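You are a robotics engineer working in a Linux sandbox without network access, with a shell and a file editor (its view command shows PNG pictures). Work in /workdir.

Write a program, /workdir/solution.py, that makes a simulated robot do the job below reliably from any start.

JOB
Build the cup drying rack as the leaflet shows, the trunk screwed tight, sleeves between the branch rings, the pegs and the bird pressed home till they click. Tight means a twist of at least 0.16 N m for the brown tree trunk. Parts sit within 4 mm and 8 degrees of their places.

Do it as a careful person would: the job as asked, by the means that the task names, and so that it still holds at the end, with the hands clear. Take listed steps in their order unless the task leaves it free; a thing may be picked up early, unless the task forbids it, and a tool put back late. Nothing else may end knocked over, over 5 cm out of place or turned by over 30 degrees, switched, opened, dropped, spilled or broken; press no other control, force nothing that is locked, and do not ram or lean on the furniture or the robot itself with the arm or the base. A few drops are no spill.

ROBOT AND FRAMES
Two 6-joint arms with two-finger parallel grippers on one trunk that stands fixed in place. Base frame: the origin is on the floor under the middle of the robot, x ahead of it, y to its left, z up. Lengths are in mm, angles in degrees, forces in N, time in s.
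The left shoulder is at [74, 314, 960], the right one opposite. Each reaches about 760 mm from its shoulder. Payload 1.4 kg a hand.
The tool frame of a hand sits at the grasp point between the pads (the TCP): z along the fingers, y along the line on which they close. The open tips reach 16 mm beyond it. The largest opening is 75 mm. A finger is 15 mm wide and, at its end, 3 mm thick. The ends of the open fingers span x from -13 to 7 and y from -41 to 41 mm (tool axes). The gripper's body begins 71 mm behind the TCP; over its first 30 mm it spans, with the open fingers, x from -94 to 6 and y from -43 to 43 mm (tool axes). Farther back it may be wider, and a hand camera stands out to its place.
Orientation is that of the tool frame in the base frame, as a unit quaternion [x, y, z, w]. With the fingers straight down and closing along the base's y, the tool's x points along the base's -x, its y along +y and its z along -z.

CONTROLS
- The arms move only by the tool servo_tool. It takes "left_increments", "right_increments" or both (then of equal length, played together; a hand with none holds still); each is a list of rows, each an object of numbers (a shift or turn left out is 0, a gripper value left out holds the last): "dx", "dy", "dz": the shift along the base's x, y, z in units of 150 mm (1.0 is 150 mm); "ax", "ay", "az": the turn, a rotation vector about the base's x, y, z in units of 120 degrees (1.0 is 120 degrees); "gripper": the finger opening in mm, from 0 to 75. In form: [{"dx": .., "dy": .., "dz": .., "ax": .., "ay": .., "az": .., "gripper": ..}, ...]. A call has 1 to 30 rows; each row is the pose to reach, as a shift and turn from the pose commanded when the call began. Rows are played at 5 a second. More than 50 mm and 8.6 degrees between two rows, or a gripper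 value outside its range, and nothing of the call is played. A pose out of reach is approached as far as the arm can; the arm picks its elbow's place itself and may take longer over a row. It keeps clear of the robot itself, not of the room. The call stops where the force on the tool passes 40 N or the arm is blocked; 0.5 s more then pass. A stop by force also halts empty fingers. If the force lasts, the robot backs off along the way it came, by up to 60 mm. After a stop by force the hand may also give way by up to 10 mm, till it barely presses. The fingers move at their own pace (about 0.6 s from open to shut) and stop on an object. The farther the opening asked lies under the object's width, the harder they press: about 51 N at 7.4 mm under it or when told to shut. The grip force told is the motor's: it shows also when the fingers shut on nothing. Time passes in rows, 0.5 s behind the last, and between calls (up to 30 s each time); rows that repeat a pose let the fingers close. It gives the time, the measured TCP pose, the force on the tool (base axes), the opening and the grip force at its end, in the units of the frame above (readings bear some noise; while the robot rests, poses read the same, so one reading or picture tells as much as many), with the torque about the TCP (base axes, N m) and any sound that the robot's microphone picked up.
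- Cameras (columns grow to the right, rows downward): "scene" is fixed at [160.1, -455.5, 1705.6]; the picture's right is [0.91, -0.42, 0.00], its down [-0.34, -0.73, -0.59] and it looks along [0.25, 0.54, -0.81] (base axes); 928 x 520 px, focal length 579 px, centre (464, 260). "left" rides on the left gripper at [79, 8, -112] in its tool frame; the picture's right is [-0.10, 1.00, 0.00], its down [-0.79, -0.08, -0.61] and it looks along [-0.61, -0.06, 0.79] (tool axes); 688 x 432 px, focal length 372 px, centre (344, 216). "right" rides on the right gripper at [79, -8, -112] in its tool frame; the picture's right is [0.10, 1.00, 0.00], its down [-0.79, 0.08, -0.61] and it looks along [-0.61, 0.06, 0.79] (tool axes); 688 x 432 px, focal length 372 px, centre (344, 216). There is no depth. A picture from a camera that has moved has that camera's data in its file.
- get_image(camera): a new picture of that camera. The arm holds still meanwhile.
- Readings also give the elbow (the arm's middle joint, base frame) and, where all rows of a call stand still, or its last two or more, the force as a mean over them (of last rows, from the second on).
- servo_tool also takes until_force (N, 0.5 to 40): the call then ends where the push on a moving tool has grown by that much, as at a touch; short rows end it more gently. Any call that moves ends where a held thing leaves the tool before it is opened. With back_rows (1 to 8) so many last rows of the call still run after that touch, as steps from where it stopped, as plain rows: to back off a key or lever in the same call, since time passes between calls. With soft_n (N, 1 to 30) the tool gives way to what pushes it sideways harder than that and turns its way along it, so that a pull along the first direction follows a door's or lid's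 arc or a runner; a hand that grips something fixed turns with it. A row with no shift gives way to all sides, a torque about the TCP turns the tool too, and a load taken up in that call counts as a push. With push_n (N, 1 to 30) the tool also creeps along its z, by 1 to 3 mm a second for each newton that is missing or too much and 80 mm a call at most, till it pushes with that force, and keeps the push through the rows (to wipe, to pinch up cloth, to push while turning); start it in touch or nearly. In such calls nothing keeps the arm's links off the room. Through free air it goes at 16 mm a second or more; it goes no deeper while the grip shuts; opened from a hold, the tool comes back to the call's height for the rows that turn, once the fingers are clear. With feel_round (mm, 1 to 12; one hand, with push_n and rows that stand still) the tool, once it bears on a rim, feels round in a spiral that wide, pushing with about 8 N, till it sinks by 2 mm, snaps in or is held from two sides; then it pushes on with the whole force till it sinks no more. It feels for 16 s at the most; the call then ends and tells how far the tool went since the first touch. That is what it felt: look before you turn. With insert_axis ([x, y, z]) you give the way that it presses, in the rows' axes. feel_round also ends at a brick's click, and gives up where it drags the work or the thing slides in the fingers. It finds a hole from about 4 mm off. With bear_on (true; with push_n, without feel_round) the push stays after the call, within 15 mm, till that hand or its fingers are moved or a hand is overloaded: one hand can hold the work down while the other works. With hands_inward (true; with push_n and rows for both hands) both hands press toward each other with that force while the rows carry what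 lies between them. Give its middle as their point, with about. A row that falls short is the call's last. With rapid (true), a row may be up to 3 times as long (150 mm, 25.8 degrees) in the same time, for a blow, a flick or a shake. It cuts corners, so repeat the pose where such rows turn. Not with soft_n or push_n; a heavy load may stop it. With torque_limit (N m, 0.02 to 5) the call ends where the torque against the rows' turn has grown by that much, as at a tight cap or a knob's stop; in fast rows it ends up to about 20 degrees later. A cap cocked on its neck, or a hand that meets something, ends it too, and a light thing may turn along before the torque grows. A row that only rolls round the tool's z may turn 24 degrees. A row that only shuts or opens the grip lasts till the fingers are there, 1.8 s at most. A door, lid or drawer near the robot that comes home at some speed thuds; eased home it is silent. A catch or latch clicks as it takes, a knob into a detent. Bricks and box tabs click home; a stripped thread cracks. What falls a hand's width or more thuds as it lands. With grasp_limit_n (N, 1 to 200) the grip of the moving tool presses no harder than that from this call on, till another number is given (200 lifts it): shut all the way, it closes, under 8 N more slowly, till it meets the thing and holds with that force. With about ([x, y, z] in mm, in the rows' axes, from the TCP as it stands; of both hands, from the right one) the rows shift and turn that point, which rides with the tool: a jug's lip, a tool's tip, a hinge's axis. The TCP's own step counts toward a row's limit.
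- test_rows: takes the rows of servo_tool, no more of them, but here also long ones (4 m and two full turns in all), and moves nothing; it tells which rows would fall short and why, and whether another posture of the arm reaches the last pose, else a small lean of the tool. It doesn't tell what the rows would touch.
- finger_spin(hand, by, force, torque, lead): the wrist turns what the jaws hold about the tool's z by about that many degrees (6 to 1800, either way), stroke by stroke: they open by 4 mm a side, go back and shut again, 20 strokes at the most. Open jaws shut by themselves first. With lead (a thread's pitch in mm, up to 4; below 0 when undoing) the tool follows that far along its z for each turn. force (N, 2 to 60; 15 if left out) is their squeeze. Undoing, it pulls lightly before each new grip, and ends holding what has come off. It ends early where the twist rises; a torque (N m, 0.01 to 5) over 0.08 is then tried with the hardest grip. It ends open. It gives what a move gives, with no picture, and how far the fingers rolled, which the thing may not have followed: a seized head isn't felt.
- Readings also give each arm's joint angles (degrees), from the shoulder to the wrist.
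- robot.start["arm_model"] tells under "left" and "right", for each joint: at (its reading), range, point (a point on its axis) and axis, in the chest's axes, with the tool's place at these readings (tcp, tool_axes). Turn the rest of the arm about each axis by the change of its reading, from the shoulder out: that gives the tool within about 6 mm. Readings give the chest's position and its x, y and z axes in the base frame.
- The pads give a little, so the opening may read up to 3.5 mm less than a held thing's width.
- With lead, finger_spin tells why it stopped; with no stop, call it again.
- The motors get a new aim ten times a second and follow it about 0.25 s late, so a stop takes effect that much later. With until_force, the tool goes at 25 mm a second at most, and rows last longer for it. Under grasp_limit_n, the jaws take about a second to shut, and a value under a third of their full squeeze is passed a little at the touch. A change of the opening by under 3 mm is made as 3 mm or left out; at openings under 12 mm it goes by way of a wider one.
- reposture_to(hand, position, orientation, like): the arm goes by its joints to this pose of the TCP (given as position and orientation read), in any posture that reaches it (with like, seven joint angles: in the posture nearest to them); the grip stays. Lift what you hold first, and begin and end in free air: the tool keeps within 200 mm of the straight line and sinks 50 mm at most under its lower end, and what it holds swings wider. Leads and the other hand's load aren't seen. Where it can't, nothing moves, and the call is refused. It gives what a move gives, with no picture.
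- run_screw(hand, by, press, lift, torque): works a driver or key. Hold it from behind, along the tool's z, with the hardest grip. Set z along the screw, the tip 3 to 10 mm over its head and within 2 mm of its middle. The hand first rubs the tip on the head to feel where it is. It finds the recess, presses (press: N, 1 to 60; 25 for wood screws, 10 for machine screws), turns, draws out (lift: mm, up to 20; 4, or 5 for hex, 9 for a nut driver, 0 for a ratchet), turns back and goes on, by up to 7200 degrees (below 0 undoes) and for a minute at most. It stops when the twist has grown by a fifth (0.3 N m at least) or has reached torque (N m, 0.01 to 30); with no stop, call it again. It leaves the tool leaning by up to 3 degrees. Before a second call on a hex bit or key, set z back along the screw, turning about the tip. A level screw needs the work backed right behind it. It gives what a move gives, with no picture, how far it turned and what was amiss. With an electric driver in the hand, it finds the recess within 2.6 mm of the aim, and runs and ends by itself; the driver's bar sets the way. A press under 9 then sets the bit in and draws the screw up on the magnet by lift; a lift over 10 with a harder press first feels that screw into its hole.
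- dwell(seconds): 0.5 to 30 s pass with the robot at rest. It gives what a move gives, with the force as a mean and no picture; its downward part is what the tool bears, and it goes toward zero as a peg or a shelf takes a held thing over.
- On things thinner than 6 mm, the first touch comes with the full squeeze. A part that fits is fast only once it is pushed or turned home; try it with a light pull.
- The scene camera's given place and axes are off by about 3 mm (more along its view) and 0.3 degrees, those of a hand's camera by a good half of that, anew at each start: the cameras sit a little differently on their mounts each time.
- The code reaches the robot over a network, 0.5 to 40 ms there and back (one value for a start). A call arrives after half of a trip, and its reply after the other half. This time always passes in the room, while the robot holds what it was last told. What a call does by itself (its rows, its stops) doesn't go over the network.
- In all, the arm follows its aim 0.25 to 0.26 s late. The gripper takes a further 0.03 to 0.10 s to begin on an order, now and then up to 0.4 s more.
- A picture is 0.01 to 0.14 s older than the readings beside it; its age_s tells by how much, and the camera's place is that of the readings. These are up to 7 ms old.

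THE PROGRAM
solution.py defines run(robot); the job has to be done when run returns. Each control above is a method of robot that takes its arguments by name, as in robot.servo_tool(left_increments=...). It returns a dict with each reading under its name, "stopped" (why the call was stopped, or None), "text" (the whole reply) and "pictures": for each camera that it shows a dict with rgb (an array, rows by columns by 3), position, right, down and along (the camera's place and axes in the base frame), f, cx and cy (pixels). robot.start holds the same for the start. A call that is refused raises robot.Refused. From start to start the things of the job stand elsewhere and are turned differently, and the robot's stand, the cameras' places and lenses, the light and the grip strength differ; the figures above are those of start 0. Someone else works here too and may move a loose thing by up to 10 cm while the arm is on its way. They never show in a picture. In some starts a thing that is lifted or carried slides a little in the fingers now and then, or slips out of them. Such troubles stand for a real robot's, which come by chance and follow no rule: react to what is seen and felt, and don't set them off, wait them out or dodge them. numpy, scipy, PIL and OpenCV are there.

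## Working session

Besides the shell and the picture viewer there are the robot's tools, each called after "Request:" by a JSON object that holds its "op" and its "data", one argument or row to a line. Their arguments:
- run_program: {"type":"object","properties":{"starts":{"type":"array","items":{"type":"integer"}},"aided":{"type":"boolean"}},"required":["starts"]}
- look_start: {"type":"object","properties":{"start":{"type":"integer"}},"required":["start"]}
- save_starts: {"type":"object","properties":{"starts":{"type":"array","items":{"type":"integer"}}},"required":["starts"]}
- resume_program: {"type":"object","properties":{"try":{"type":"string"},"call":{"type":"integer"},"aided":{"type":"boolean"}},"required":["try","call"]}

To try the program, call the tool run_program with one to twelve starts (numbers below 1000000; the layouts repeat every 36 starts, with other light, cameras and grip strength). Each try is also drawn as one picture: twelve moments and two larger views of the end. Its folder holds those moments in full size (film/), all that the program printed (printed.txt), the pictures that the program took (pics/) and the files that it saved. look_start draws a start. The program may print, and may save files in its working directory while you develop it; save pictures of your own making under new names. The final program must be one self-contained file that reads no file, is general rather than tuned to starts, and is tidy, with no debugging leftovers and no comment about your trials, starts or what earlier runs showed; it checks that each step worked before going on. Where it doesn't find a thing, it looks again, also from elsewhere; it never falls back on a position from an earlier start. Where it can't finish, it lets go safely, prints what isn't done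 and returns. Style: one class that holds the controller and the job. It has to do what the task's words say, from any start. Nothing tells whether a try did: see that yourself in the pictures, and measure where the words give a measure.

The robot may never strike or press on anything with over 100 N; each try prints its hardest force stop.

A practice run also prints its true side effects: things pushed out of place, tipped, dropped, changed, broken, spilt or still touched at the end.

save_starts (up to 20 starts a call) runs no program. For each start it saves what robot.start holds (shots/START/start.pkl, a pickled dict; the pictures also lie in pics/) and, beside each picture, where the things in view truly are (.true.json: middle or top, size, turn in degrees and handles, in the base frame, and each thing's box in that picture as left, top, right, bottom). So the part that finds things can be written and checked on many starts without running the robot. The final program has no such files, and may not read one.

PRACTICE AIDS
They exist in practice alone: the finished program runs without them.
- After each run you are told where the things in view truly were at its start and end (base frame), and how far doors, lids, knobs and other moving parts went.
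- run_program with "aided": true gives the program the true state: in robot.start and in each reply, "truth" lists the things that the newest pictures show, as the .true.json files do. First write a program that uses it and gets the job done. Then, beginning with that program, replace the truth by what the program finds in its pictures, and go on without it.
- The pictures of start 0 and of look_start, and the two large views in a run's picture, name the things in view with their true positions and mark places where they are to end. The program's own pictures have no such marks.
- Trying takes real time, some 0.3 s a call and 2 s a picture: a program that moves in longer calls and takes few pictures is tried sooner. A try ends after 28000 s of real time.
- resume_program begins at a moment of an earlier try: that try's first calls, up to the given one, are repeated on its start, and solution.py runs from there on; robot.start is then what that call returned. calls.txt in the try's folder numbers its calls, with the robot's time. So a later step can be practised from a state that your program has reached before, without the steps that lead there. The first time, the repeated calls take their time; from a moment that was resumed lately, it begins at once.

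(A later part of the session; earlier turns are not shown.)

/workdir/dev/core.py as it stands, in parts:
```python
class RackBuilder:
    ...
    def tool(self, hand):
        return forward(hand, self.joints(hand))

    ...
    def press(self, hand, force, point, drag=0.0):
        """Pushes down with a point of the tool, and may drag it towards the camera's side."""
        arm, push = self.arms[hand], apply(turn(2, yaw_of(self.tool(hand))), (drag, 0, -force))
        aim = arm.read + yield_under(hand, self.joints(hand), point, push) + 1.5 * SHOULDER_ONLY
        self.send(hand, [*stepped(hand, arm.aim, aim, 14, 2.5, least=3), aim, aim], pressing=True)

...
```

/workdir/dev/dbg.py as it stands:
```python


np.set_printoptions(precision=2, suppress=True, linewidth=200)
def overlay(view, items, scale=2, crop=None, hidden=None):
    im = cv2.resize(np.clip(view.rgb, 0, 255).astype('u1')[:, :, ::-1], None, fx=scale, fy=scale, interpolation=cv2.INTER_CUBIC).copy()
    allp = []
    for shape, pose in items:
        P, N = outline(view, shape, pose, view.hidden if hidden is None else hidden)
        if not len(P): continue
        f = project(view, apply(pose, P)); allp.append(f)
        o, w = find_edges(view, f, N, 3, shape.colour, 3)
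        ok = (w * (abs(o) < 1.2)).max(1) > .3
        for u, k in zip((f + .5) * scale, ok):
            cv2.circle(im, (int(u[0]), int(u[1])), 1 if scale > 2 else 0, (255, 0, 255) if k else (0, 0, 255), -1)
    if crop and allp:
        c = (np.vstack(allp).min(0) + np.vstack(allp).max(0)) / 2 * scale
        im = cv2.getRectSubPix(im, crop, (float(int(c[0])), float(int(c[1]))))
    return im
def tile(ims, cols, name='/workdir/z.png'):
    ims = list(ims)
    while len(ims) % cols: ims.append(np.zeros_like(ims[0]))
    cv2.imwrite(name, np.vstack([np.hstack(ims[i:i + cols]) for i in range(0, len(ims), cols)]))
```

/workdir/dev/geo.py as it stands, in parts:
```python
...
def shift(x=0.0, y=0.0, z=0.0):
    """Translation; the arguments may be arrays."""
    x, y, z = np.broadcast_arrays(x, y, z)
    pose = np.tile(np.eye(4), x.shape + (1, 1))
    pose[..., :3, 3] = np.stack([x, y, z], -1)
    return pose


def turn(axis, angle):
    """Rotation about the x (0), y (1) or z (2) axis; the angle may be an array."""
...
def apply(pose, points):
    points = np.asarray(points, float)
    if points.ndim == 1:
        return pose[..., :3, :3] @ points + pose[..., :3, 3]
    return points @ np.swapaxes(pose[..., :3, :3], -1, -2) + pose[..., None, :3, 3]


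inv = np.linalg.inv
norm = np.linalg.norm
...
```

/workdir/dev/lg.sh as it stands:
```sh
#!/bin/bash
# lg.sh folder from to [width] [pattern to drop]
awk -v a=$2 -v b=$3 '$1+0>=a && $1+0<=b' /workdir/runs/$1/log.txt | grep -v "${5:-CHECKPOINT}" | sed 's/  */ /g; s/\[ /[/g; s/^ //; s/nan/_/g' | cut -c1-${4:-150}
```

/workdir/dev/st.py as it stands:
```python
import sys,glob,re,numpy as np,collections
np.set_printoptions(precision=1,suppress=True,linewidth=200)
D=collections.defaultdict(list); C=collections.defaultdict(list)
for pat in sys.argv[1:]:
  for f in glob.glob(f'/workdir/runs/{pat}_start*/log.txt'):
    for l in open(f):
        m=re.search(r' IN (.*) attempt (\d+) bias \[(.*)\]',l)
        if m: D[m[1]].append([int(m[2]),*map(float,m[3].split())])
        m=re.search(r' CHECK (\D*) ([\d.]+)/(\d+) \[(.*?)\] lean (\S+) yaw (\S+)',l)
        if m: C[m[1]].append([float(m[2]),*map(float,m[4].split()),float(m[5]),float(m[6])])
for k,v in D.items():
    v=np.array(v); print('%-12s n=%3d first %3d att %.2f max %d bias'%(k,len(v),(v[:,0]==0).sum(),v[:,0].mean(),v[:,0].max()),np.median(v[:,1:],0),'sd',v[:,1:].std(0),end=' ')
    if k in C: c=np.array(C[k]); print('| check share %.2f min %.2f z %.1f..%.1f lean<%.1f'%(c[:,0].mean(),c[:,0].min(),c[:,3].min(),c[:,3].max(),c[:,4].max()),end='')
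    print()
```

Request:
{"op": "run_program", "data": {
  "starts": [50,57,45,68,39,69,52,70,58,53,47,46],
  "aided": true
}}

```text
start 50: the program ran to its end; ended at 1449 s after 870 calls; force stops 0; side effects: none; picture: runs/042_start50/film.png
truly, at the start (base frame, mm): green rack base middle [459.0, 124.0, 763.0], turned 105.0 degrees; white plate hoop middle [406.0, 460.0, 784.0], turned -90.0 degrees; white plate hoop middle [406.0, 420.0, 784.0], turned -90.0 degrees; white plate hoop middle [406.0, 380.0, 784.0], turned -90.0 degrees; white plate hoop middle [406.0, 340.0, 784.0], turned -90.0 degrees; blue spoon holder middle [367.0, -96.0, 775.0], turned 89.0 degrees; large green branch ring middle [562.0, -115.0, 762.0], turned 89.0 degrees; brown trunk sleeve middle [412.0, -202.0, 759.0], turned 89.0 degrees; medium orange branch ring middle [460.0, -108.0, 762.0], turned 89.0 degrees; brown trunk sleeve middle [411.0, -257.0, 759.0], turned 89.0 degrees; small pink branch ring middle [477.0, -209.0, 762.0], turned -144.0 degrees; short yellow peg middle [526.0, 475.0, 780.0], turned 90.0 degrees; short yellow peg middle [526.0, 425.0, 780.0], turned 90.0 degrees; short yellow peg middle [526.0, 375.0, 780.0], turned 90.0 degrees; short yellow peg middle [526.0, 325.0, 780.0], turned 90.0 degrees; tall teal peg middle [576.0, 475.0, 803.0], turned 90.0 degrees
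truly, at the end (base frame, mm): green rack base middle [410.0, 119.0, 763.0], turned 57.0 degrees; white plate hoop middle [349.0, 25.0, 788.0], turned -123.0 degrees; white plate hoop middle [364.0, 48.0, 788.0], turned -123.0 degrees; white plate hoop middle [379.0, 71.0, 788.0], turned -123.0 degrees; white plate hoop middle [393.0, 94.0, 788.0], turned -124.0 degrees; blue spoon holder middle [457.0, 105.0, 779.0], turned 96.0 degrees; large green branch ring middle [388.0, 151.0, 858.0], turned 147.0 degrees; brown trunk sleeve middle [388.0, 151.0, 869.0], turned 127.0 degrees; medium orange branch ring middle [388.0, 150.0, 892.0], turned 148.0 degrees; brown trunk sleeve middle [387.0, 151.0, 903.0], turned 139.0 degrees; small pink branch ring middle [388.0, 151.0, 926.0], turned -123.0 degrees; short yellow peg middle [465.0, 167.0, 784.0], turned 58.0 degrees; short yellow peg middle [499.0, 145.0, 784.0], turned 59.0 degrees; tall teal peg middle [522.0, 180.0, 807.0], turned 62.0 degrees; brown tree trunk middle [388.0, 151.0, 852.0], turned 137.0 degrees; red bird middle [390.0, 154.0, 946.0], turned 57.0 degrees
[]
seated 20 calls 870 real 1450

start 57: the program ran to its end; ended at 1825 s after 1114 calls; force stops 0; side effects: none; picture: runs/042_start57/film.png
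truly, at the start (base frame, mm): green rack base middle [520.0, 39.0, 763.0], turned 11.0 degrees; white plate hoop middle [456.0, 410.0, 784.0], turned -90.0 degrees; white plate hoop middle [456.0, 370.0, 784.0], turned -90.0 degrees; white plate hoop middle [456.0, 330.0, 784.0], turned -90.0 degrees; white plate hoop middle [456.0, 290.0, 784.0], turned -90.0 degrees; blue spoon holder middle [399.0, -154.0, 775.0], turned 94.0 degrees; large green branch ring middle [609.0, -143.0, 762.0], turned -111.0 degrees; brown trunk sleeve middle [452.0, -256.0, 759.0], turned 94.0 degrees; medium orange branch ring middle [492.0, -158.0, 762.0], turned 94.0 degrees; brown trunk sleeve middle [456.0, -311.0, 759.0], turned 94.0 degrees; small pink branch ring middle [524.0, -277.0, 762.0], turned 94.0 degrees; short yellow peg middle [576.0, 425.0, 780.0], turned 90.0 degrees; short yellow peg middle [576.0, 375.0, 780.0], turned 90.0 degrees; short yellow peg middle [576.0, 325.0, 780.0], turned 90.0 degrees; short yellow peg middle [576.0, 275.0, 780.0], turned 90.0 degrees; tall teal peg middle [626.0, 425.0, 803.0], turned 90.0 degrees
truly, at the end (base frame, mm): green rack base middle [426.0, 70.0, 763.0], turned 55.0 degrees; white plate hoop middle [362.0, -22.0, 788.0], turned -125.0 degrees; white plate hoop middle [377.0, 0.0, 788.0], turned -125.0 degrees; white plate hoop middle [393.0, 23.0, 788.0], turned -125.0 degrees; white plate hoop middle [408.0, 45.0, 788.0], turned -125.0 degrees; blue spoon holder middle [472.0, 54.0, 779.0], turned 108.0 degrees; large green branch ring middle [404.0, 103.0, 858.0], turned -35.0 degrees; brown trunk sleeve middle [404.0, 102.0, 869.0], turned 138.0 degrees; medium orange branch ring middle [404.0, 102.0,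 892.0], turned 146.0 degrees; brown trunk sleeve middle [404.0, 102.0, 903.0], turned 145.0 degrees; small pink branch ring middle [404.0, 103.0, 926.0], turned 146.0 degrees; short yellow peg middle [515.0, 94.0, 784.0], turned 55.0 degrees; short yellow peg middle [482.0, 116.0, 784.0], turned 63.0 degrees; tall teal peg middle [625.0, 431.0, 803.0], turned 90.0 degrees; tall teal peg middle [506.0, 151.0, 807.0], turned 71.0 degrees; brown tree trunk middle [404.0, 102.0, 852.0], turned 150.0 degrees
GAVE UP 5 the teal peg did not click
[]
seated 20 calls 1114 real 1824

start 45: the program ran to its end; ended at 1424 s after 862 calls; force stops 0; side effects: none; picture: runs/042_start45/film.png
truly, at the start (base frame, mm): green rack base middle [390.0, 125.0, 763.0], turned -92.0 degrees; white plate hoop middle [330.0, 457.0, 784.0], turned -91.0 degrees; white plate hoop middle [329.0, 417.0, 784.0], turned -91.0 degrees; white plate hoop middle [328.0, 377.0, 784.0], turned -91.0 degrees; white plate hoop middle [328.0, 337.0, 784.0], turned -91.0 degrees; blue spoon holder middle [300.0, -79.0, 775.0], turned 88.0 degrees; large green branch ring middle [494.0, -102.0, 762.0], turned 88.0 degrees; brown trunk sleeve middle [342.0, -185.0, 759.0], turned 88.0 degrees; medium orange branch ring middle [392.0, -92.0, 762.0], turned 88.0 degrees; brown trunk sleeve middle [340.0, -240.0, 759.0], turned 88.0 degrees; small pink branch ring middle [423.0, -218.0, 762.0], turned -31.0 degrees; short yellow peg middle [450.0, 470.0, 780.0], turned 89.0 degrees; short yellow peg middle [449.0, 420.0, 780.0], turned 89.0 degrees; short yellow peg middle [448.0, 370.0, 780.0], turned 89.0 degrees; short yellow peg middle [447.0, 320.0, 780.0], turned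 89.0 degrees; tall teal peg middle [500.0, 469.0, 803.0], turned 89.0 degrees
truly, at the end (base frame, mm): green rack base middle [389.0, 125.0, 763.0], turned 51.0 degrees; white plate hoop middle [319.0, 38.0, 788.0], turned -128.0 degrees; white plate hoop middle [336.0, 59.0, 788.0], turned -129.0 degrees; white plate hoop middle [354.0, 80.0, 788.0], turned -129.0 degrees; white plate hoop middle [368.0, 99.0, 788.0], turned -129.0 degrees; blue spoon holder middle [435.0, 106.0, 779.0], turned 88.0 degrees; large green branch ring middle [370.0, 159.0, 858.0], turned 141.0 degrees; brown trunk sleeve middle [370.0, 159.0, 869.0], turned 127.0 degrees; medium orange branch ring middle [370.0, 159.0, 892.0], turned 141.0 degrees; brown trunk sleeve middle [370.0, 158.0, 903.0], turned 158.0 degrees; small pink branch ring middle [370.0, 159.0, 926.0], turned 50.0 degrees; short yellow peg middle [449.0, 167.0, 784.0], turned 55.0 degrees; short yellow peg middle [480.0, 142.0, 784.0], turned 55.0 degrees; short yellow peg middle [386.0, 217.0, 784.0], turned 69.0 degrees; tall teal peg middle [506.0, 175.0, 807.0], turned 60.0 degrees; tall teal peg middle [475.0, 200.0, 807.0], turned 60.0 degrees
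[]
seated 20 calls 862 real 1394

start 68: the program ran to its end; ended at 1477 s after 883 calls; force stops 0; side effects: none; picture: runs/042_start68/film.png
truly, at the start (base frame, mm): green rack base middle [475.0, 98.0, 763.0], turned 168.0 degrees; white plate hoop middle [406.0, 460.0, 784.0], turned -90.0 degrees; white plate hoop middle [406.0, 420.0, 784.0], turned -90.0 degrees; white plate hoop middle [406.0, 380.0, 784.0], turned -90.0 degrees; white plate hoop middle [406.0, 340.0, 784.0], turned -90.0 degrees; blue spoon holder middle [345.0, -78.0, 775.0], turned 90.0 degrees; large green branch ring middle [540.0, -93.0, 762.0], turned 90.0 degrees; brown trunk sleeve middle [410.0, -201.0, 759.0], turned -92.0 degrees; medium orange branch ring middle [438.0, -88.0, 762.0], turned 90.0 degrees; brown trunk sleeve middle [392.0, -238.0, 759.0], turned 90.0 degrees; small pink branch ring middle [470.0, -190.0, 762.0], turned 57.0 degrees; short yellow peg middle [526.0, 475.0, 780.0], turned 90.0 degrees; short yellow peg middle [526.0, 425.0, 780.0], turned 90.0 degrees; short yellow peg middle [526.0, 375.0, 780.0], turned 90.0 degrees; short yellow peg middle [526.0, 325.0, 780.0], turned 90.0 degrees; tall teal peg middle [576.0, 475.0, 803.0], turned 90.0 degrees
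truly, at the end (base frame, mm): green rack base middle [386.0, 133.0, 763.0], turned 63.0 degrees; white plate hoop middle [334.0, 34.0, 788.0], turned -118.0 degrees; white plate hoop middle [347.0, 58.0, 788.0], turned -117.0 degrees; white plate hoop middle [360.0, 82.0, 788.0], turned -118.0 degrees; white plate hoop middle [372.0, 106.0, 788.0], turned -117.0 degrees; blue spoon holder middle [435.0, 123.0, 779.0], turned 104.0 degrees; large green branch ring middle [360.0, 162.0, 858.0], turned 153.0 degrees; brown trunk sleeve middle [361.0, 162.0, 869.0], turned -68.0 degrees; medium orange branch ring middle [361.0, 163.0, 892.0], turned 154.0 degrees; brown trunk sleeve middle [361.0, 162.0, 903.0], turned 152.0 degrees; small pink branch ring middle [361.0, 162.0, 926.0], turned 64.0 degrees; short yellow peg middle [436.0, 186.0, 784.0], turned 64.0 degrees; short yellow peg middle [472.0, 168.0, 784.0], turned 67.0 degrees; tall teal peg middle [385.0, 260.0, 807.0], turned 65.0 degrees; tall teal peg middle [420.0, 242.0, 807.0], turned 64.0 degrees; tall teal peg middle [491.0, 205.0, 807.0], turned 68.0 degrees
[]
seated 20 calls 883 real 1457

start 39: the program ran to its end; ended at 1569 s after 938 calls; force stops 0; side effects: none; picture: runs/042_start39/film.png
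truly, at the start (base frame, mm): green rack base middle [520.0, 72.0, 763.0], turned -149.0 degrees; white plate hoop middle [456.0, 410.0, 784.0], turned -90.0 degrees; white plate hoop middle [456.0, 370.0, 784.0], turned -90.0 degrees; white plate hoop middle [456.0, 330.0, 784.0], turned -90.0 degrees; white plate hoop middle [456.0, 290.0, 784.0], turned -90.0 degrees; blue spoon holder middle [407.0, -132.0, 775.0], turned 89.0 degrees; large green branch ring middle [602.0, -152.0, 762.0], turned 89.0 degrees; brown trunk sleeve middle [452.0, -239.0, 759.0], turned 89.0 degrees; medium orange branch ring middle [500.0, -145.0, 762.0], turned 89.0 degrees; brown trunk sleeve middle [460.0, -312.0, 759.0], turned -88.0 degrees; small pink branch ring middle [521.0, -265.0, 762.0], turned 89.0 degrees; short yellow peg middle [576.0, 425.0, 780.0], turned 90.0 degrees; short yellow peg middle [576.0, 375.0, 780.0], turned 90.0 degrees; short yellow peg middle [576.0, 325.0, 780.0], turned 90.0 degrees; short yellow peg middle [576.0, 275.0, 780.0], turned 90.0 degrees; tall teal peg middle [626.0, 425.0, 803.0], turned 90.0 degrees
truly, at the end (base frame, mm): green rack base middle [429.0, 85.0, 763.0], turned 54.0 degrees; white plate hoop middle [363.0, -6.0, 788.0], turned -126.0 degrees; white plate hoop middle [380.0, 16.0, 788.0], turned -126.0 degrees; white plate hoop middle [395.0, 37.0, 788.0], turned -127.0 degrees; white plate hoop middle [411.0, 60.0, 788.0], turned -126.0 degrees; blue spoon holder middle [476.0, 67.0, 779.0], turned 103.0 degrees; large green branch ring middle [409.0, 118.0, 858.0], turned 143.0 degrees; brown trunk sleeve middle [408.0, 117.0, 869.0], turned 126.0 degrees; medium orange branch ring middle [409.0, 117.0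, 892.0], turned 144.0 degrees; brown trunk sleeve middle [409.0, 117.0, 903.0], turned -126.0 degrees; small pink branch ring middle [408.0, 117.0, 926.0], turned 144.0 degrees; short yellow peg middle [455.0, 153.0, 784.0], turned 34.0 degrees; short yellow peg middle [519.0, 105.0, 784.0], turned 60.0 degrees; short yellow peg middle [487.0, 129.0, 784.0], turned 69.0 degrees; tall teal peg middle [447.0, 210.0, 807.0], turned 65.0 degrees; tall teal peg middle [575.0, 359.0, 767.0], turned -87.0 degrees
GAVE UP 7 the teal peg did not click
['the bird was put in, but not seen to sit right']
seated 20 calls 938 real 1544

start 69: the program ran to its end; ended at 1320 s after 794 calls; force stops 0; side effects: none; picture: runs/042_start69/film.png
truly, at the start (base frame, mm): green rack base middle [317.0, -76.0, 763.0], turned -74.0 degrees; white plate hoop middle [306.0, 260.0, 784.0], turned -90.0 degrees; white plate hoop middle [306.0, 220.0, 784.0], turned -90.0 degrees; white plate hoop middle [306.0, 180.0, 784.0], turned -90.0 degrees; white plate hoop middle [306.0, 140.0, 784.0], turned -90.0 degrees; blue spoon holder middle [271.0, -303.0, 775.0], turned 93.0 degrees; large green branch ring middle [467.0, -308.0, 762.0], turned 93.0 degrees; brown trunk sleeve middle [324.0, -406.0, 759.0], turned 93.0 degrees; medium orange branch ring middle [365.0, -309.0, 762.0], turned 93.0 degrees; brown trunk sleeve middle [326.0, -461.0, 759.0], turned 93.0 degrees; small pink branch ring middle [395.0, -427.0, 762.0], turned 93.0 degrees; short yellow peg middle [426.0, 275.0, 780.0], turned 90.0 degrees; short yellow peg middle [426.0, 225.0, 780.0], turned 90.0 degrees; short yellow peg middle [426.0, 175.0, 780.0], turned 90.0 degrees; short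 yellow peg middle [426.0, 125.0, 780.0], turned 90.0 degrees; tall teal peg middle [476.0, 275.0, 803.0], turned 90.0 degrees
truly, at the end (base frame, mm): green rack base middle [347.0, -81.0, 763.0], turned 33.0 degrees; white plate hoop middle [319.0, -100.0, 789.0], turned -147.0 degrees; white plate hoop middle [297.0, -114.0, 789.0], turned -147.0 degrees; white plate hoop middle [276.0, -128.0, 788.0], turned -147.0 degrees; white plate hoop middle [253.0, -142.0, 788.0], turned -147.0 degrees; blue spoon holder middle [384.0, -114.0, 779.0], turned 89.0 degrees; large green branch ring middle [339.0, -43.0, 858.0], turned 123.0 degrees; brown trunk sleeve middle [339.0, -44.0, 869.0], turned 159.0 degrees; medium orange branch ring middle [339.0, -44.0, 892.0], turned 123.0 degrees; small pink branch ring middle [339.0, -44.0, 926.0], turned 123.0 degrees; short yellow peg middle [438.0, -93.0, 784.0], turned 50.0 degrees; short yellow peg middle [394.0, -26.0, 784.0], turned 30.0 degrees; short yellow peg middle [416.0, -60.0, 784.0], turned 64.0 degrees; short yellow peg middle [372.0, 7.0, 784.0], turned 48.0 degrees; tall teal peg middle [451.0, -37.0, 807.0], turned 53.0 degrees; tall teal peg middle [473.0, -70.0, 807.0], turned 58.0 degrees
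[]
seated 20 calls 794 real 1304

start 52: the program ran to its end; ended at 1500 s after 884 calls; force stops 0; side effects: none; picture: runs/042_start52/film.png
truly, at the start (base frame, mm): green rack base middle [416.0, -79.0, 763.0], turned -146.0 degrees; white plate hoop middle [351.0, 257.0, 784.0], turned -90.0 degrees; white plate hoop middle [350.0, 217.0, 784.0], turned -90.0 degrees; white plate hoop middle [350.0, 177.0, 784.0], turned -90.0 degrees; white plate hoop middle [350.0, 137.0, 784.0], turned -90.0 degrees; blue spoon holder middle [319.0, -299.0, 775.0], turned 90.0 degrees; large green branch ring middle [528.0, -326.0, 762.0], turned 171.0 degrees; brown trunk sleeve middle [366.0, -405.0, 759.0], turned 90.0 degrees; medium orange branch ring middle [412.0, -310.0, 762.0], turned 90.0 degrees; brown trunk sleeve middle [366.0, -460.0, 759.0], turned 90.0 degrees; small pink branch ring middle [436.0, -430.0, 762.0], turned 90.0 degrees; short yellow peg middle [471.0, 272.0, 780.0], turned 90.0 degrees; short yellow peg middle [470.0, 222.0, 780.0], turned 90.0 degrees; short yellow peg middle [470.0, 172.0, 780.0], turned 90.0 degrees; short yellow peg middle [470.0, 122.0, 780.0], turned 90.0 degrees; tall teal peg middle [521.0, 272.0, 803.0], turned 90.0 degrees
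truly, at the end (base frame, mm): green rack base middle [346.0, -68.0, 763.0], turned 37.0 degrees; white plate hoop middle [299.0, -96.0, 770.0], turned -145.0 degrees; white plate hoop middle [302.0, -101.0, 788.0], turned -143.0 degrees; white plate hoop middle [279.0, -119.0, 788.0], turned -143.0 degrees; white plate hoop middle [254.0, -137.0, 788.0], turned -143.0 degrees; blue spoon holder middle [385.0, -98.0, 779.0], turned 119.0 degrees; large green branch ring middle [336.0, -30.0, 858.0], turned -143.0 degrees; medium orange branch ring middle [336.0, -31.0, 892.0], turned 127.0 degrees; small pink branch ring middle [336.0, -30.0, 926.0], turned 126.0 degrees; short yellow peg middle [390.0, -10.0, 784.0], turned 31.0 degrees; short yellow peg middle [438.0, -74.0, 784.0], turned 57.0 degrees; short yellow peg middle [414.0, -42.0, 784.0], turned 62.0 degrees; tall teal peg middle [472.0, -49.0, 807.0], turned 55.0 degrees; tall teal peg middle [448.0, -17.0, 807.0], turned 61.0 degrees; tall teal peg middle [424.0, 15.0, 807.0], turned 65.0 degrees; tall teal peg middle [400.0, 47.0, 807.0], turned 72.0 degrees
['the hoop was put in, but not seen to sit right']
seated 20 calls 884 real 1498

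start 70: the program ran to its end; ended at 1444 s after 843 calls; force stops 0; side effects: none; picture: runs/042_start70/film.png
truly, at the start (base frame, mm): green rack base middle [355.0, -25.0, 763.0], turned -88.0 degrees; white plate hoop middle [297.0, 318.0, 784.0], turned -93.0 degrees; white plate hoop middle [295.0, 278.0, 784.0], turned -93.0 degrees; white plate hoop middle [293.0, 238.0, 784.0], turned -93.0 degrees; white plate hoop middle [291.0, 199.0, 784.0], turned -93.0 degrees; blue spoon holder middle [271.0, -250.0, 775.0], turned 93.0 degrees; large green branch ring middle [466.0, -256.0, 762.0], turned 93.0 degrees; brown trunk sleeve middle [323.0, -353.0, 759.0], turned 93.0 degrees; medium orange branch ring middle [364.0, -256.0, 762.0], turned 93.0 degrees; brown trunk sleeve middle [326.0, -408.0, 759.0], turned 93.0 degrees; small pink branch ring middle [411.0, -354.0, 762.0], turned 6.0 degrees; short yellow peg middle [417.0, 328.0, 780.0], turned 87.0 degrees; short yellow peg middle [415.0, 278.0, 780.0], turned 87.0 degrees; short yellow peg middle [412.0, 228.0, 780.0], turned 87.0 degrees; short yellow peg middle [410.0, 178.0, 780.0], turned 87.0 degrees; tall teal peg middle [467.0, 325.0, 803.0], turned 87.0 degrees
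truly, at the end (base frame, mm): green rack base middle [363.0, -27.0, 763.0], turned 35.0 degrees; white plate hoop middle [338.0, -45.0, 788.0], turned -146.0 degrees; white plate hoop middle [294.0, -76.0, 788.0], turned -145.0 degrees; white plate hoop middle [271.0, -91.0, 788.0], turned -145.0 degrees; white plate hoop middle [316.0, -61.0, 788.0], turned -146.0 degrees; blue spoon holder middle [402.0, -59.0, 779.0], turned 121.0 degrees; large green branch ring middle [354.0, 11.0, 858.0], turned 124.0 degrees; brown trunk sleeve middle [355.0, 11.0, 869.0], turned 156.0 degrees; medium orange branch ring middle [354.0, 10.0, 892.0], turned 124.0 degrees; brown trunk sleeve middle [354.0, 10.0, 903.0], turned -159.0 degrees; small pink branch ring middle [354.0, 10.0, 926.0], turned 34.0 degrees; short yellow peg middle [455.0, -37.0, 784.0], turned 39.0 degrees; short yellow peg middle [432.0, -4.0, 784.0], turned 51.0 degrees; short yellow peg middle [387.0, 62.0, 784.0], turned 58.0 degrees; tall teal peg middle [490.0, -13.0, 807.0], turned 65.0 degrees; brown tree trunk middle [354.0, 10.0, 852.0], turned 147.0 degrees
GAVE UP 19 no bird was found
[]
seated 20 calls 843 real 1435

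start 58: the program ran to its end; ended at 1587 s after 971 calls; force stops 0; side effects: none; picture: runs/042_start58/film.png
truly, at the start (base frame, mm): green rack base middle [515.0, 90.0, 763.0], turned 167.0 degrees; white plate hoop middle [456.0, 410.0, 784.0], turned -90.0 degrees; white plate hoop middle [456.0, 370.0, 784.0], turned -90.0 degrees; white plate hoop middle [456.0, 330.0, 784.0], turned -90.0 degrees; white plate hoop middle [456.0, 290.0, 784.0], turned -90.0 degrees; blue spoon holder middle [401.0, -111.0, 775.0], turned 92.0 degrees; large green branch ring middle [596.0, -120.0, 762.0], turned 92.0 degrees; brown trunk sleeve middle [451.0, -214.0, 759.0], turned 92.0 degrees; medium orange branch ring middle [494.0, -118.0, 762.0], turned 92.0 degrees; brown trunk sleeve middle [463.0, -283.0, 759.0], turned 159.0 degrees; small pink branch ring middle [522.0, -237.0, 762.0], turned 92.0 degrees; short yellow peg middle [576.0, 425.0, 780.0], turned 90.0 degrees; short yellow peg middle [576.0, 375.0, 780.0], turned 90.0 degrees; short yellow peg middle [576.0, 325.0, 780.0], turned 90.0 degrees; short yellow peg middle [576.0, 275.0, 780.0], turned 90.0 degrees; tall teal peg middle [626.0, 425.0, 803.0], turned 90.0 degrees
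truly, at the end (base frame, mm): green rack base middle [443.0, 92.0, 763.0], turned 58.0 degrees; white plate hoop middle [383.0, -3.0, 788.0], turned -122.0 degrees; white plate hoop middle [397.0, 20.0, 788.0], turned -122.0 degrees; white plate hoop middle [412.0, 43.0, 788.0], turned -122.0 degrees; white plate hoop middle [426.0, 65.0, 788.0], turned -122.0 degrees; blue spoon holder middle [491.0, 78.0, 779.0], turned 103.0 degrees; large green branch ring middle [420.0, 123.0, 858.0], turned 148.0 degrees; brown trunk sleeve middle [420.0, 123.0, 869.0], turned 128.0 degrees; medium orange branch ring middle [419.0, 123.0, 892.0], turned 148.0 degrees; brown trunk sleeve middle [420.0, 123.0, 903.0], turned 118.0 degrees; small pink branch ring middle [420.0, 123.0, 926.0], turned 148.0 degrees; short yellow peg middle [463.0, 162.0, 784.0], turned 32.0 degrees; short yellow peg middle [531.0, 120.0, 784.0], turned 60.0 degrees; short yellow peg middle [497.0, 141.0, 784.0], turned 71.0 degrees; tall teal peg middle [486.0, 198.0, 807.0], turned 61.0 degrees; tall teal peg middle [553.0, 155.0, 807.0], turned 66.0 degrees
[]
seated 20 calls 971 real 1675

start 53: the program ran to its end; ended at 1498 s after 914 calls; force stops 0; side effects: none; picture: runs/042_start53/film.png
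truly, at the start (base frame, mm): green rack base middle [532.0, 14.0, 763.0], turned 82.0 degrees; white plate hoop middle [463.0, 390.0, 784.0], turned -99.0 degrees; white plate hoop middle [456.0, 351.0, 784.0], turned -99.0 degrees; white plate hoop middle [450.0, 311.0, 784.0], turned -99.0 degrees; white plate hoop middle [444.0, 272.0, 784.0], turned -99.0 degrees; blue spoon holder middle [411.0, -207.0, 775.0], turned 91.0 degrees; large green branch ring middle [615.0, -196.0, 762.0], turned -8.0 degrees; brown trunk sleeve middle [461.0, -310.0, 759.0], turned 91.0 degrees; medium orange branch ring middle [504.0, -214.0, 762.0], turned 91.0 degrees; brown trunk sleeve middle [462.0, -365.0, 759.0], turned 91.0 degrees; small pink branch ring middle [532.0, -334.0, 762.0], turned 91.0 degrees; short yellow peg middle [584.0, 386.0, 780.0], turned 81.0 degrees; short yellow peg middle [576.0, 337.0, 780.0], turned 81.0 degrees; short yellow peg middle [568.0, 287.0, 780.0], turned 81.0 degrees; short yellow peg middle [560.0, 238.0, 780.0], turned 81.0 degrees; tall teal peg middle [633.0, 378.0, 803.0], turned 81.0 degrees
truly, at the end (base frame, mm): green rack base middle [433.0, 35.0, 763.0], turned 45.0 degrees; white plate hoop middle [354.0, -44.0, 788.0], turned -135.0 degrees; white plate hoop middle [374.0, -26.0, 788.0], turned -135.0 degrees; white plate hoop middle [393.0, -7.0, 788.0], turned -135.0 degrees; white plate hoop middle [411.0, 13.0, 788.0], turned -135.0 degrees; blue spoon holder middle [476.0, 11.0, 779.0], turned 111.0 degrees; large green branch ring middle [418.0, 70.0, 858.0], turned 45.0 degrees; brown trunk sleeve middle [417.0, 70.0, 869.0], turned 137.0 degrees; medium orange branch ring middle [418.0, 70.0, 892.0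], turned 135.0 degrees; brown trunk sleeve middle [417.0, 70.0, 903.0], turned 143.0 degrees; small pink branch ring middle [418.0, 70.0, 926.0], turned 135.0 degrees; short yellow peg middle [469.0, 99.0, 784.0], turned 25.0 degrees; short yellow peg middle [497.0, 70.0, 784.0], turned 46.0 degrees; short yellow peg middle [440.0, 127.0, 785.0], turned 61.0 degrees; short yellow peg middle [525.0, 42.0, 785.0], turned 56.0 degrees; tall teal peg middle [470.0, 157.0, 807.0], turned 49.0 degrees
[]
seated 20 calls 914 real 1425

start 47: the program ran to its end; ended at 1889 s after 1210 calls; force stops 0; side effects: none; picture: runs/042_start47/film.png
truly, at the start (base frame, mm): green rack base middle [490.0, 31.0, 763.0], turned -83.0 degrees; white plate hoop middle [456.0, 360.0, 784.0], turned -90.0 degrees; white plate hoop middle [456.0, 320.0, 784.0], turned -90.0 degrees; white plate hoop middle [456.0, 280.0, 784.0], turned -90.0 degrees; white plate hoop middle [456.0, 240.0, 784.0], turned -90.0 degrees; blue spoon holder middle [432.0, -187.0, 775.0], turned 88.0 degrees; large green branch ring middle [626.0, -207.0, 762.0], turned 88.0 degrees; brown trunk sleeve middle [492.0, -305.0, 759.0], turned 165.0 degrees; medium orange branch ring middle [525.0, -199.0, 762.0], turned 88.0 degrees; brown trunk sleeve middle [475.0, -348.0, 759.0], turned 88.0 degrees; small pink branch ring middle [548.0, -305.0, 762.0], turned -99.0 degrees; short yellow peg middle [576.0, 375.0, 780.0], turned 90.0 degrees; short yellow peg middle [576.0, 325.0, 780.0], turned 90.0 degrees; short yellow peg middle [576.0, 275.0, 780.0], turned 90.0 degrees; short yellow peg middle [576.0, 225.0, 780.0], turned 90.0 degrees; tall teal peg middle [626.0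, 375.0, 803.0], turned 90.0 degrees
truly, at the end (base frame, mm): green rack base middle [430.0, 24.0, 763.0], turned 40.0 degrees; white plate hoop middle [386.0, -14.0, 788.0], turned -140.0 degrees; white plate hoop middle [406.0, 3.0, 788.0], turned -140.0 degrees; white plate hoop middle [345.0, -48.0, 788.0], turned -140.0 degrees; white plate hoop middle [365.0, -31.0, 788.0], turned -140.0 degrees; blue spoon holder middle [470.0, -4.0, 779.0], turned 99.0 degrees; large green branch ring middle [417.0, 60.0, 858.0], turned 130.0 degrees; brown trunk sleeve middle [418.0, 60.0, 903.0], turned -150.0 degrees; medium orange branch ring middle [417.0, 60.0, 892.0], turned 130.0 degrees; brown trunk sleeve middle [417.0, 60.0, 869.0], turned 141.0 degrees; small pink branch ring middle [418.0, 61.0, 926.0], turned -50.0 degrees; short yellow peg middle [471.0, 84.0, 784.0], turned 13.0 degrees; short yellow peg middle [522.0, 23.0, 784.0], turned 48.0 degrees; short yellow peg middle [496.0, 53.0, 784.0], turned 63.0 degrees; tall teal peg middle [503.0, 111.0, 807.0], turned 51.0 degrees; tall teal peg middle [690.0, 335.0, 759.0], turned 100.0 degrees
GAVE UP 5 the teal peg did not click
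[]
seated 20 calls 1210 real 1818

start 46: the program ran to its end; ended at 1337 s after 784 calls; force stops 0; side effects: none; picture: runs/042_start46/film.png
truly, at the start (base frame, mm): green rack base middle [365.0, 46.0, 763.0], turned 169.0 degrees; white plate hoop middle [299.0, 362.0, 784.0], turned -91.0 degrees; white plate hoop middle [298.0, 322.0, 784.0], turned -91.0 degrees; white plate hoop middle [297.0, 282.0, 784.0], turned -91.0 degrees; white plate hoop middle [297.0, 242.0, 784.0], turned -91.0 degrees; blue spoon holder middle [253.0, -207.0, 775.0], turned 92.0 degrees; large green branch ring middle [463.0, -229.0, 762.0], turned -101.0 degrees; brown trunk sleeve middle [307.0, -296.0, 759.0], turned -167.0 degrees; medium orange branch ring middle [346.0, -214.0, 762.0], turned 92.0 degrees; brown trunk sleeve middle [317.0, -378.0, 759.0], turned -89.0 degrees; small pink branch ring middle [375.0, -333.0, 762.0], turned 92.0 degrees; short yellow peg middle [419.0, 375.0, 780.0], turned 89.0 degrees; short yellow peg middle [418.0, 325.0, 780.0], turned 89.0 degrees; short yellow peg middle [417.0, 275.0, 780.0], turned 89.0 degrees; short yellow peg middle [416.0, 225.0, 780.0], turned 89.0 degrees; tall teal peg middle [469.0, 374.0, 803.0], turned 89.0 degrees
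truly, at the end (base frame, mm): green rack base middle [397.0, 19.0, 763.0], turned 48.0 degrees; white plate hoop middle [322.0, -65.0, 788.0], turned -131.0 degrees; white plate hoop middle [358.0, -25.0, 788.0], turned -131.0 degrees; white plate hoop middle [375.0, -7.0, 788.0], turned -132.0 degrees; white plate hoop middle [341.0, -45.0, 788.0], turned -132.0 degrees; blue spoon holder middle [441.0, -3.0, 779.0], turned 81.0 degrees; large green branch ring middle [380.0, 53.0, 858.0], turned -41.0 degrees; brown trunk sleeve middle [379.0, 53.0, 869.0], turned -156.0 degrees; medium orange branch ring middle [380.0, 53.0, 892.0], turned 138.0 degrees; brown trunk sleeve middle [380.0, 53.0, 903.0], turned 48.0 degrees; small pink branch ring middle [380.0, 53.0, 926.0], turned 138.0 degrees; short yellow peg middle [429.0, 84.0, 784.0], turned 27.0 degrees; short yellow peg middle [488.0, 31.0, 784.0], turned 50.0 degrees; short yellow peg middle [458.0, 58.0, 784.0], turned 67.0 degrees; short yellow peg middle [399.0, 111.0, 784.0], turned 62.0 degrees; tall teal peg middle [457.0, 116.0, 807.0], turned 51.0 degrees
[]
seated 20 calls 784 real 1262
```

```bash
cd /workdir; cat > dev/ov.sh <<'E'
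#!/bin/bash
for d in /workdir/runs/$1_start*; do echo "== ${d##*/}"; grep -E "TROUBLE|GAVE|SCORE|CRASH|NEWS" $d/log.txt | grep -v "heard: snap$" | sed 's/  */ /g' | cut -c1-${2:-130} | uniq -f1; done
E
chmod +x dev/ov.sh; dev/ov.sh 042; python3 dev/st.py 042
```

```text
== 042_start39
 380 TROUBLE the teal peg did not click
 484 GAVE UP 7
 721 TROUBLE a pose is out of the right arm's reach
 938 SCORE 16 BAD ['teal [195, -17, -40] y0 t92'] g-1 o0 p0
== 042_start45
 648 NEWS right hand out of reach, approached as far as the arm can: row 1 (row 1: the arm can't take that pose from this posture;
 648 TROUBLE the right arm stopped short (out of reach)
 733 TROUBLE a pose is out of the right arm's reach
 862 SCORE 16 BAD ['hoop [-2, 0, 0] y0 t6'] g0 o0 p-1
== 042_start46
 784 SCORE 16 BAD ['hoop [-3, -1, 0] y0 t6'] g1 o0 p0
== 042_start47
 374 NEWS stopped in row 3 (left hand): the arm was blocked; the commanded pose is now the measured one
 374 TROUBLE the teal peg did not click
 401 NEWS stopped in row 4 (left hand): the arm was blocked; the commanded pose is now the measured one
 401 TROUBLE the teal peg did not click
 421 NEWS stopped in row 4 (left hand): the arm was blocked; the commanded pose is now the measured one
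 421 TROUBLE the teal peg did not click
 456 NEWS stopped in row 3 (left hand): the arm was blocked; the commanded pose is now the measured one
 456 TROUBLE the teal peg did not click
 486 NEWS stopped in row 4 (left hand): the arm was blocked; the commanded pose is now the measured one
 486 TROUBLE the teal peg did not click
 486 GAVE UP 5
 518 NEWS stopped in row 5 (left hand): the arm was blocked; the commanded pose is now the measured one
 518 TROUBLE the teal peg did not click
 804 TROUBLE the hoop would not go in
1210 SCORE 16 BAD ['teal [287, 11, -48] y0 t101'] g0 o0 p0
== 042_start50
 334 TROUBLE the teal peg did not click
 691 TROUBLE the sleeve was not where it had been
 870 SCORE 16 ok [] g0 o1 p0
== 042_start52
 851 TROUBLE the bird was not where it had been
 884 SCORE 16 BAD ['hoop [4, 6, -18] y-2 t87', 'hoop [3, 0, 0] y0 t6', 'hoop [-3, 0, 0] y0 t6'] g0 o0 p-1
== 042_start53
 88 TROUBLE a pose is out of the right arm's reach
 914 SCORE 16 ok [] g0 o0 p0
== 042_start57
 374 NEWS stopped in row 5 (left hand): the arm was blocked; the commanded pose is now the measured one
 374 TROUBLE the teal peg did not click
 427 NEWS stopped in row 5 (left hand): the arm was blocked; the commanded pose is now the measured one
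 427 TROUBLE the teal peg did not click
 518 GAVE UP 5
 537 TROUBLE the base was not where it had been
 873 TROUBLE a pose is out of the right arm's reach
1114 SCORE 16 BAD ['teal [298, -16, -4] y0 t0'] g0 o1 p1
== 042_start58
 617 TROUBLE the green ring was not where it had been
 971 SCORE 16 ok [] g0 o0 p0
== 042_start68
 80 TROUBLE a pose is out of the right arm's reach
 883 SCORE 16 ok [] g0 o1 p1
== 042_start69
 794 SCORE 16 ok [] g0 o0 p0
== 042_start70
 575 TROUBLE the holder was not where it had been
 784 TROUBLE the bird did not click
 825 TROUBLE the bird was not where it had been
 841 TROUBLE no bird was found
 841 GAVE UP 19
 843 SCORE 16 ok [] g-1 o-1 p-1
trunk        n= 12 first  12 att 0.00 max 0 bias [  1.    0.2 -10.4] sd [1.4 0.3 1.2] | check share 0.93 min 0.82 z -0.7..1.1 lean<1.0
yellow peg   n= 48 first  44 att 0.08 max 1 bias [ 0.2 -0.1 -6.5] sd [0.9 0.1 1.7] | check share 0.83 min 0.56 z -2.7..10.2 lean<3.4
teal peg     n= 62 first  52 att 0.23 max 4 bias [-0.4  0.1 -6.5] sd [1.7 0.7 1.7] | check share 0.91 min 0.76 z -3.5..5.3 lean<3.3
hoop         n= 48 first  37 att 0.46 max 7 bias [ 0.4 -0.1 -9.9] sd [1.5 0.8 1.9] | check share 0.89 min 0.06 z -2.0..1.4 lean<3.8
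holder       n= 12 first  12 att 0.00 max 0 bias [ -0.3  -0.3 -12.6] sd [1.3 0.4 0.7] | check share 0.70 min 0.66 z -0.1..1.7 lean<1.9
green ring   n= 12 first  12 att 0.00 max 0 bias [  0.1   0.2 -19.5] sd [0.3 0.2 5.4] | check share 0.90 min 0.86 z -0.6..2.6 lean<0.9
sleeve       n= 24 first  14 att 0.79 max 5 bias [ -1.    0.1 -12.9] sd [1.3 0.3 3.5] | check share 0.69 min 0.59 z -1.2..0.4 lean<3.0
orange ring  n= 12 first  11 att 0.08 max 1 bias [ -0.8   0.2 -16.1] sd [1.1 0.3 5.2] | check share 0.89 min 0.85 z -1.2..1.0 lean<0.8
pink ring    n= 12 first  11 att 0.25 max 3 bias [ -0.3   0.  -15.1] sd [0.6 0.2 4.5] | check share 0.86 min 0.81 z -0.7..0.8 lean<0.6
bird         n= 12 first  11 att 0.33 max 4 bias [-0.4  0.1 -9.1] sd [1.8 0.4 1.9] | check share 0.87 min 0.09 z -0.1..3.1 lean<1.5
```

```bash
cd /workdir; dev/lg.sh 042_start47 345 402 190; echo; dev/lg.sh 042_start57 352 376 190
```

```text
346 at [92.7 -18.8 33.3] lean 0.3 held 0.85/93 by [0.1 0. -0. -0.1 0.1 0.3] sw -0.4 base 0.95/106 by [3.5 -7.9 0.5 -0.6 0.3 -0.3]
350 at [113.6 -67.1 10.8] lean 1.3 held 0.86/93 by [-0.2 0.3 -0.2 0.4 0.2 -0.3] sw -0.4 base 1.00/62 by [0.5 -0. -0.1 0.2 0.1 0.3]
352 lined up in 2 [-0.1 -0. -0.2] from 3.6 [[0.2, -0.0, -0.2], [0.0, _, _]]
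353 at [112.9 -63.7 10.5] lean 1.0 held 0.85/93 by [0.2 0. 0.1 0. -0.2 -0.1] sw -0.4 base 1.00/64 by [0.5 0.1 -0.2 0.1 -0. 0. ]
353 lined up in 0 [0.2 0.5 -0. ] from 0.5 []
354 dropped [110.7 -59.2 -4. ]
357 at [110. -59.4 -6.4] lean 0.5 held 0.74/75 w0.74 by [0.7 0.1 0.6 0.1 -0.6 -0. ] sw -0.4 base 0.64/43 by [0. 0. 0. -0. -0. -0.]
359 at [107.7 -56.9 -9.6] lean 1.2 held 0.79/81 by [-0.4 0. -0.3 0. 0.2 -0.1] sw -0.4 base 0.56/39 by [0. 0. 0. -0. -0. -0.]
359 MISS teal peg 0 False
364 at [111.3 -59.6 6.7] lean 0.6 held 0.80/87 by [-0.4 -0.1 -0.4 -0.2 0.4 0.2] sw -0.5 base 1.00/67 by [0.1 -0.2 -0.3 0.2 -0.1 0.1]
366 lined up in 2 [-0.1 0.3 -0.1] from 3.1 [[0.1, 0.2, _], [_, -0.1, _]]
367 at [113.1 -62.3 7.7] lean 0.2 held 0.83/90 by [-0.1 -0. -0.1 -0. 0.1 0.2] sw -0.5 base 1.00/66 by [-0.3 -0.6 0.1 0.1 -0. 0.1]
367 lined up in 0 [0.1 -0.2 -0.2] from 0.2 []
368 dropped [111.7 -58.7 -3.7]
371 at [113.3 -63.2 -5.8] lean 0.7 held 0.81/83 by [0.4 0.1 0.5 0.2 -0.5 -0.4] sw -0.5 base 0.70/45 by [-2.4 5.1 -0.5 0.3 -0.1 -0.1]
371 IN teal peg attempt 1 bias [-3.4 -0.1 -5.8] True
372 pressed 18 [111.5 -61.9 -8.5]
373 pressed 24 [110. -58.7 -13.4]
374 NEWS stopped in row 3 (left hand): the arm was blocked; the commanded pose is now the measured one
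374 STOP lead [0. 13.5 6.9 9. 0.4 -0.1] [-3.4, 1.4, 4.6]
374 pressed 30 [113.1 -64.8 -2.9]
374 TROUBLE the teal peg did not click
377 search base 1.00 275 [428.03 35.86 766.06 0.15 -0.28 41.94]
377 gap 14.5
377 base off [-4.03 2.14 0. ] 6.6256793837540044
377 enter margin 14.8 [-26. 53. 61. 41. 1. 2.]
379 at [95. -21.7 22. ] lean 1.4 held 0.83/90 by [-0.6 -0.2 -0.4 -0.3 0.5 0.4] sw -0.3 base 1.00/115 by [0.1 1.8 -0.8 -0.5 0.4 -0.2]
383 at [113.8 -64. 9.9] lean 1.1 held 0.85/92 by [0.1 0.2 0. 0.2 -0.1 -0.3] sw -0.4 base 1.00/62 by [-1.2 -1.5 0.1 0.1 0. 0.1]
392 lined up in 9 [-0.8 0.1 0.1] from 0.9 [[-0.2, _, -0.0], [-0.4, 0.0, _], [-0.2, _, _], [0.1, -0.1, _], [-0.1, -0.1, _], [-0.2, _, _], [0.1, -0.1, _], [0.3, 0.1, _], [-0.1, _, _]]
393 dropped [111.6 -59.8 -3.3]
396 at [112.8 -63.4 -4.9] lean 0.1 held 0.75/77 by [0.4 0. 0.4 0.1 -0.3 -0.1] sw -0.4 base 0.71/45 by [-2.6 4.5 -0.6 0.2 0. -0.4]
398 at [110.6 -61.1 -8.3] lean 0.7 held 0.76/78 by [-0. -0. -0.1 -0. -0. 0. ] sw -0.5 base 0.62/39 by [0. 0. 0. 0. -0. 0.]
398 IN teal peg attempt 0 bias [-0.5 1.7 -8.3] False
399 pressed 18 [110.7 -61.7 -8. ]
400 pressed 24 [108.9 -57.9 -15. ]
401 NEWS stopped in row 4 (left hand): the arm was blocked; the commanded pose is now the measured one
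401 STOP lead [-0.1 13.7 6.9 10.2 -0.2 0. ] [-2.5, 0.7, 6.0]
401 pressed 30 [113.1 -64.9 -2.2]
401 TROUBLE the teal peg did not click

354 at [113.8 -66.8 11. ] lean 1.6 held 0.86/98 by [0.5 0.2 0.2 0.2 -0.3 -0. ] sw -0.4 base 1.00/50 by [1.4 2.9 -0.3 0.3 0.1 0.1]
364 lined up in 10 [-0.5 0.4 0.1] from 3.1 [[0.5, -0.2, -0.0], [0.3, _, _], [-0.3, -0.1, _], [-0.8, -0.0, _], [-0.9, -0.1, _], [-0.9, _, _], [0.2, -0.0, _], [0.2, _, _], [-0.2, 0.1, _], [-0.
365 at [113.5 -63.4 10.8] lean 1.5 held 0.86/99 by [0. 0.1 0. 0.1 -0.1 -0. ] sw -0.3 base 1.00/49 by [0.2 -0.6 -0.2 0.1 0. -0.1]
365 lined up in 0 [0.2 -0.1 0.1] from 0.2 []
366 dropped [111.5 -58.5 -2.4]
369 at [112.7 -61.3 -5.3] lean 0.4 held 0.82/85 by [0.5 -0.1 0.2 -0.1 -0.5 0.1] sw -0.5 base 0.70/45 by [-3.9 3.3 -0.9 0.2 -0.1 -0. ]
371 at [110.8 -59.8 -7.7] lean 0.8 held 0.81/83 by [0.1 0.1 0.1 0.1 -0. -0. ] sw -0.4 base 0.63/40 by [-0. 0. 0. 0. 0. -0.]
371 IN teal peg attempt 0 bias [0.7 1. -7.7] False
372 pressed 18 [110.4 -60. -7.7]
373 pressed 24 [108.9 -57.3 -11.3]
374 NEWS stopped in row 5 (left hand): the arm was blocked; the commanded pose is now the measured one
374 STOP lead [-0.1 12.9 6.8 10.2 1.1 -0.3] [-2.8, 1.6, 4.8]
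374 pressed 30 [113.4 -63. -2.7]
374 TROUBLE the teal peg did not click
```

```bash
cd /workdir; cat dev/ex.sh; sed -n 366,376p runs/042_start47/calls.txt | cut -c1-200; grep -h -A1 "take teal" runs/042_start*/log.txt | grep -o "tilt [0-9]* z [0-9]*" | sort | uniq -c; for s in 39 47 57 50 53 58; do echo $s; grep -E "take teal|IN teal|pressed|CHECK teal" runs/042_start$s/log.txt | sed 's/  */ /g' | awk '/take teal/{printf "\n%s ", $0; next} /CHECK teal/{exit_=1} /pressed/{printf "p%s ", $3} /IN teal/{printf "IN "}' | cut -c1-150; echo; done
```

```text
#!/bin/bash
# ex.sh file folder call : experiment on a restored state
cd /workdir; cat dev/geo.py dev/shapes.py dev/vis.py dev/kit.py dev/core.py dev/dbg.py dev/harness.py $1 > solution.py
echo "
def run(robot):
    B = restore(robot, '$2', $3); guarded(B, lambda: exp(B))" >> solution.py
python3 -c "exec(open('/workdir/solution.py').read())"
366 699.7 s servo_tool
367 699.7 s get_image
368 702.1 s servo_tool
369 703.6 s servo_tool
370 705.4 s servo_tool
371 705.4 s get_image
372 707.2 s servo_tool
373 708.7 s servo_tool
374 709.8 s servo_tool
375 711.9 s servo_tool
376 715.5 s servo_tool
     23 tilt 20 z 86
     22 tilt 25 z 78
      3 tilt 30 z 66
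39
p18 p18 p18 p18 
 290 take teal peg [604. 347. 749.] tilt 25 z 78 [ 5. 55. 59. 40. -0. -0.] IN p18 
 326 take teal peg [607. 300. 749.] tilt 25 z 78 [-0. 55. 59. 41. -0. -0.] IN 
 355 take teal peg [610. 400. 748.] tilt 25 z 78 [10. 59. 52. 44. 0. 0.] IN p18 p24 p30 IN p18 p24 p30 IN p18 p24 p30 IN p18 p24 p30 IN p18 p24 p30 
 491 take teal peg [604. 449. 749.] tilt 30 z 66 [15. 56. 63. 32. 0. 0.] IN p18 p24 p18 

47
p18 p18 p18 p18 
 333 take teal peg [608. 351. 749.] tilt 25 z 78 [ 5. 57. 57. 42. 0. 0.] IN p18 p24 p30 IN p18 p24 p30 IN p18 p24 p30 IN p18 p24 p30 IN p18 p24 p30 
 492 take teal peg [610. 248. 749.] tilt 25 z 78 [-5. 57. 56. 42. -0. -0.] IN p18 p24 p30 IN p18 
 539 take teal peg [607. 396. 749.] tilt 25 z 78 [10. 58. 54. 43. -0. -0.] IN 
 569 take teal peg [619. 296. 749.] tilt 25 z 78 [-0. 59. 52. 44. -0. -0.] IN p18 p18 

57
p18 p18 p18 
 337 take teal peg [614. 329. 749.] tilt 25 z 78 [ 3. 58. 54. 43. -1. -2.] IN p18 p24 p30 IN p18 p24 p30 IN p18 p24 p30 IN p18 p24 p30 IN p18 p24 p30 
 525 take teal peg [613. 280. 749.] tilt 25 z 78 [-2. 57. 55. 42. -1. -2.] IN p18 
 572 take teal peg [613. 379. 749.] tilt 25 z 78 [ 8. 59. 52. 44. -1. -2.] IN 
 614 take teal peg [617. 336. 753.] tilt 25 z 78 [ 4. 59. 51. 45. -1. -1.] IN p18 

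50
p18 p18 p18 
 309 take teal peg [568. 433. 749.] tilt 20 z 86 [15. 55. 58. 48. -0. -0.] IN p18 p24 p30 IN p18 
 357 take teal peg [569. 382. 749.] tilt 20 z 86 [ 9. 52. 63. 45. -0. -1.] IN p18 
 388 take teal peg [571. 332. 749.] tilt 20 z 86 [ 4. 51. 65. 45. -1. -1.] IN p18 
 422 take teal peg [568. 484. 749.] tilt 25 z 78 [20. 53. 63. 39. -0. -0.] IN p18 

53
p18 p18 p18 
 390 take teal peg [611. 336. 749.] tilt 25 z 78 [ 4. 57. 56. 42. -1. -1.] IN p18 
 426 take teal peg [601. 287. 749.] tilt 25 z 78 [-2. 54. 62. 39. -1. -1.] IN p18 
 456 take teal peg [594. 238. 749.] tilt 25 z 78 [-7. 53. 64. 38. -1. -2.] IN p18 
 488 take teal peg [619. 389. 749.] tilt 30 z 66 [ 9. 56. 62. 32. -0. -1.] IN p18 p18 

58
p18 
 304 take teal peg [610. 329. 749.] tilt 25 z 78 [ 3. 56. 57. 42. -1. -2.] IN p18 
 333 take teal peg [611. 278. 749.] tilt 25 z 78 [-2. 57. 56. 42. -1. -2.] IN 
 381 take teal peg [611. 378. 749.] tilt 25 z 78 [ 8. 58. 53. 43. -1. -2.] IN p18 
 409 take teal peg [610. 428. 749.] tilt 30 z 66 [13. 56. 62. 32. -1. -2.] IN p18 p18 
```

```bash
cd /workdir; cat > dev/x1.py <<'E'
def exp(B):
    hand='left'; arm=B.arms[hand]; foot=B.held.grasp[:3,3]
    def rep(tag):
        f=B.reply[hand+'_ft_force']; m=B.reply[hand+'_moment']
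        r=B.robot.get_image(camera='left')
        T=r['truth']; b=[t for t in T if 'base' in t['name']][0]; base=shift(*b['centre'][:2],0)@turn(2,b['yaw'])
        p=min([t for t in T if 'teal' in t['name']],key=lambda t:norm(apply(inv(base),t['centre'])[:2]-(112,-60)))
        print(tag,'F',f,'M',m,'lead',(arm.aim-arm.read).round(1),'read',(inv(B.base)@B.tool(hand)@B.held.grasp)[:3,3].round(1),'peg',apply(inv(base),p['centre']).round(1),p.get('tilt'),'base',b['centre'],b['yaw'],b.get('tilt'),B.clicked)
    rep('0')
    for F,d in ((5,0),(11,0),(18,0),(18,0),(18,3),(18,-3),(21,0),(21,3),(21,-3),(24,0),(24,0),(24,4),(24,-4)):
        B.press(hand,F,foot,d); rep('%d %d'%(F,d))
        if B.clicked: break
E
dev/ex.sh dev/x1.py 042_start47 374
```

```text
(no output)
```

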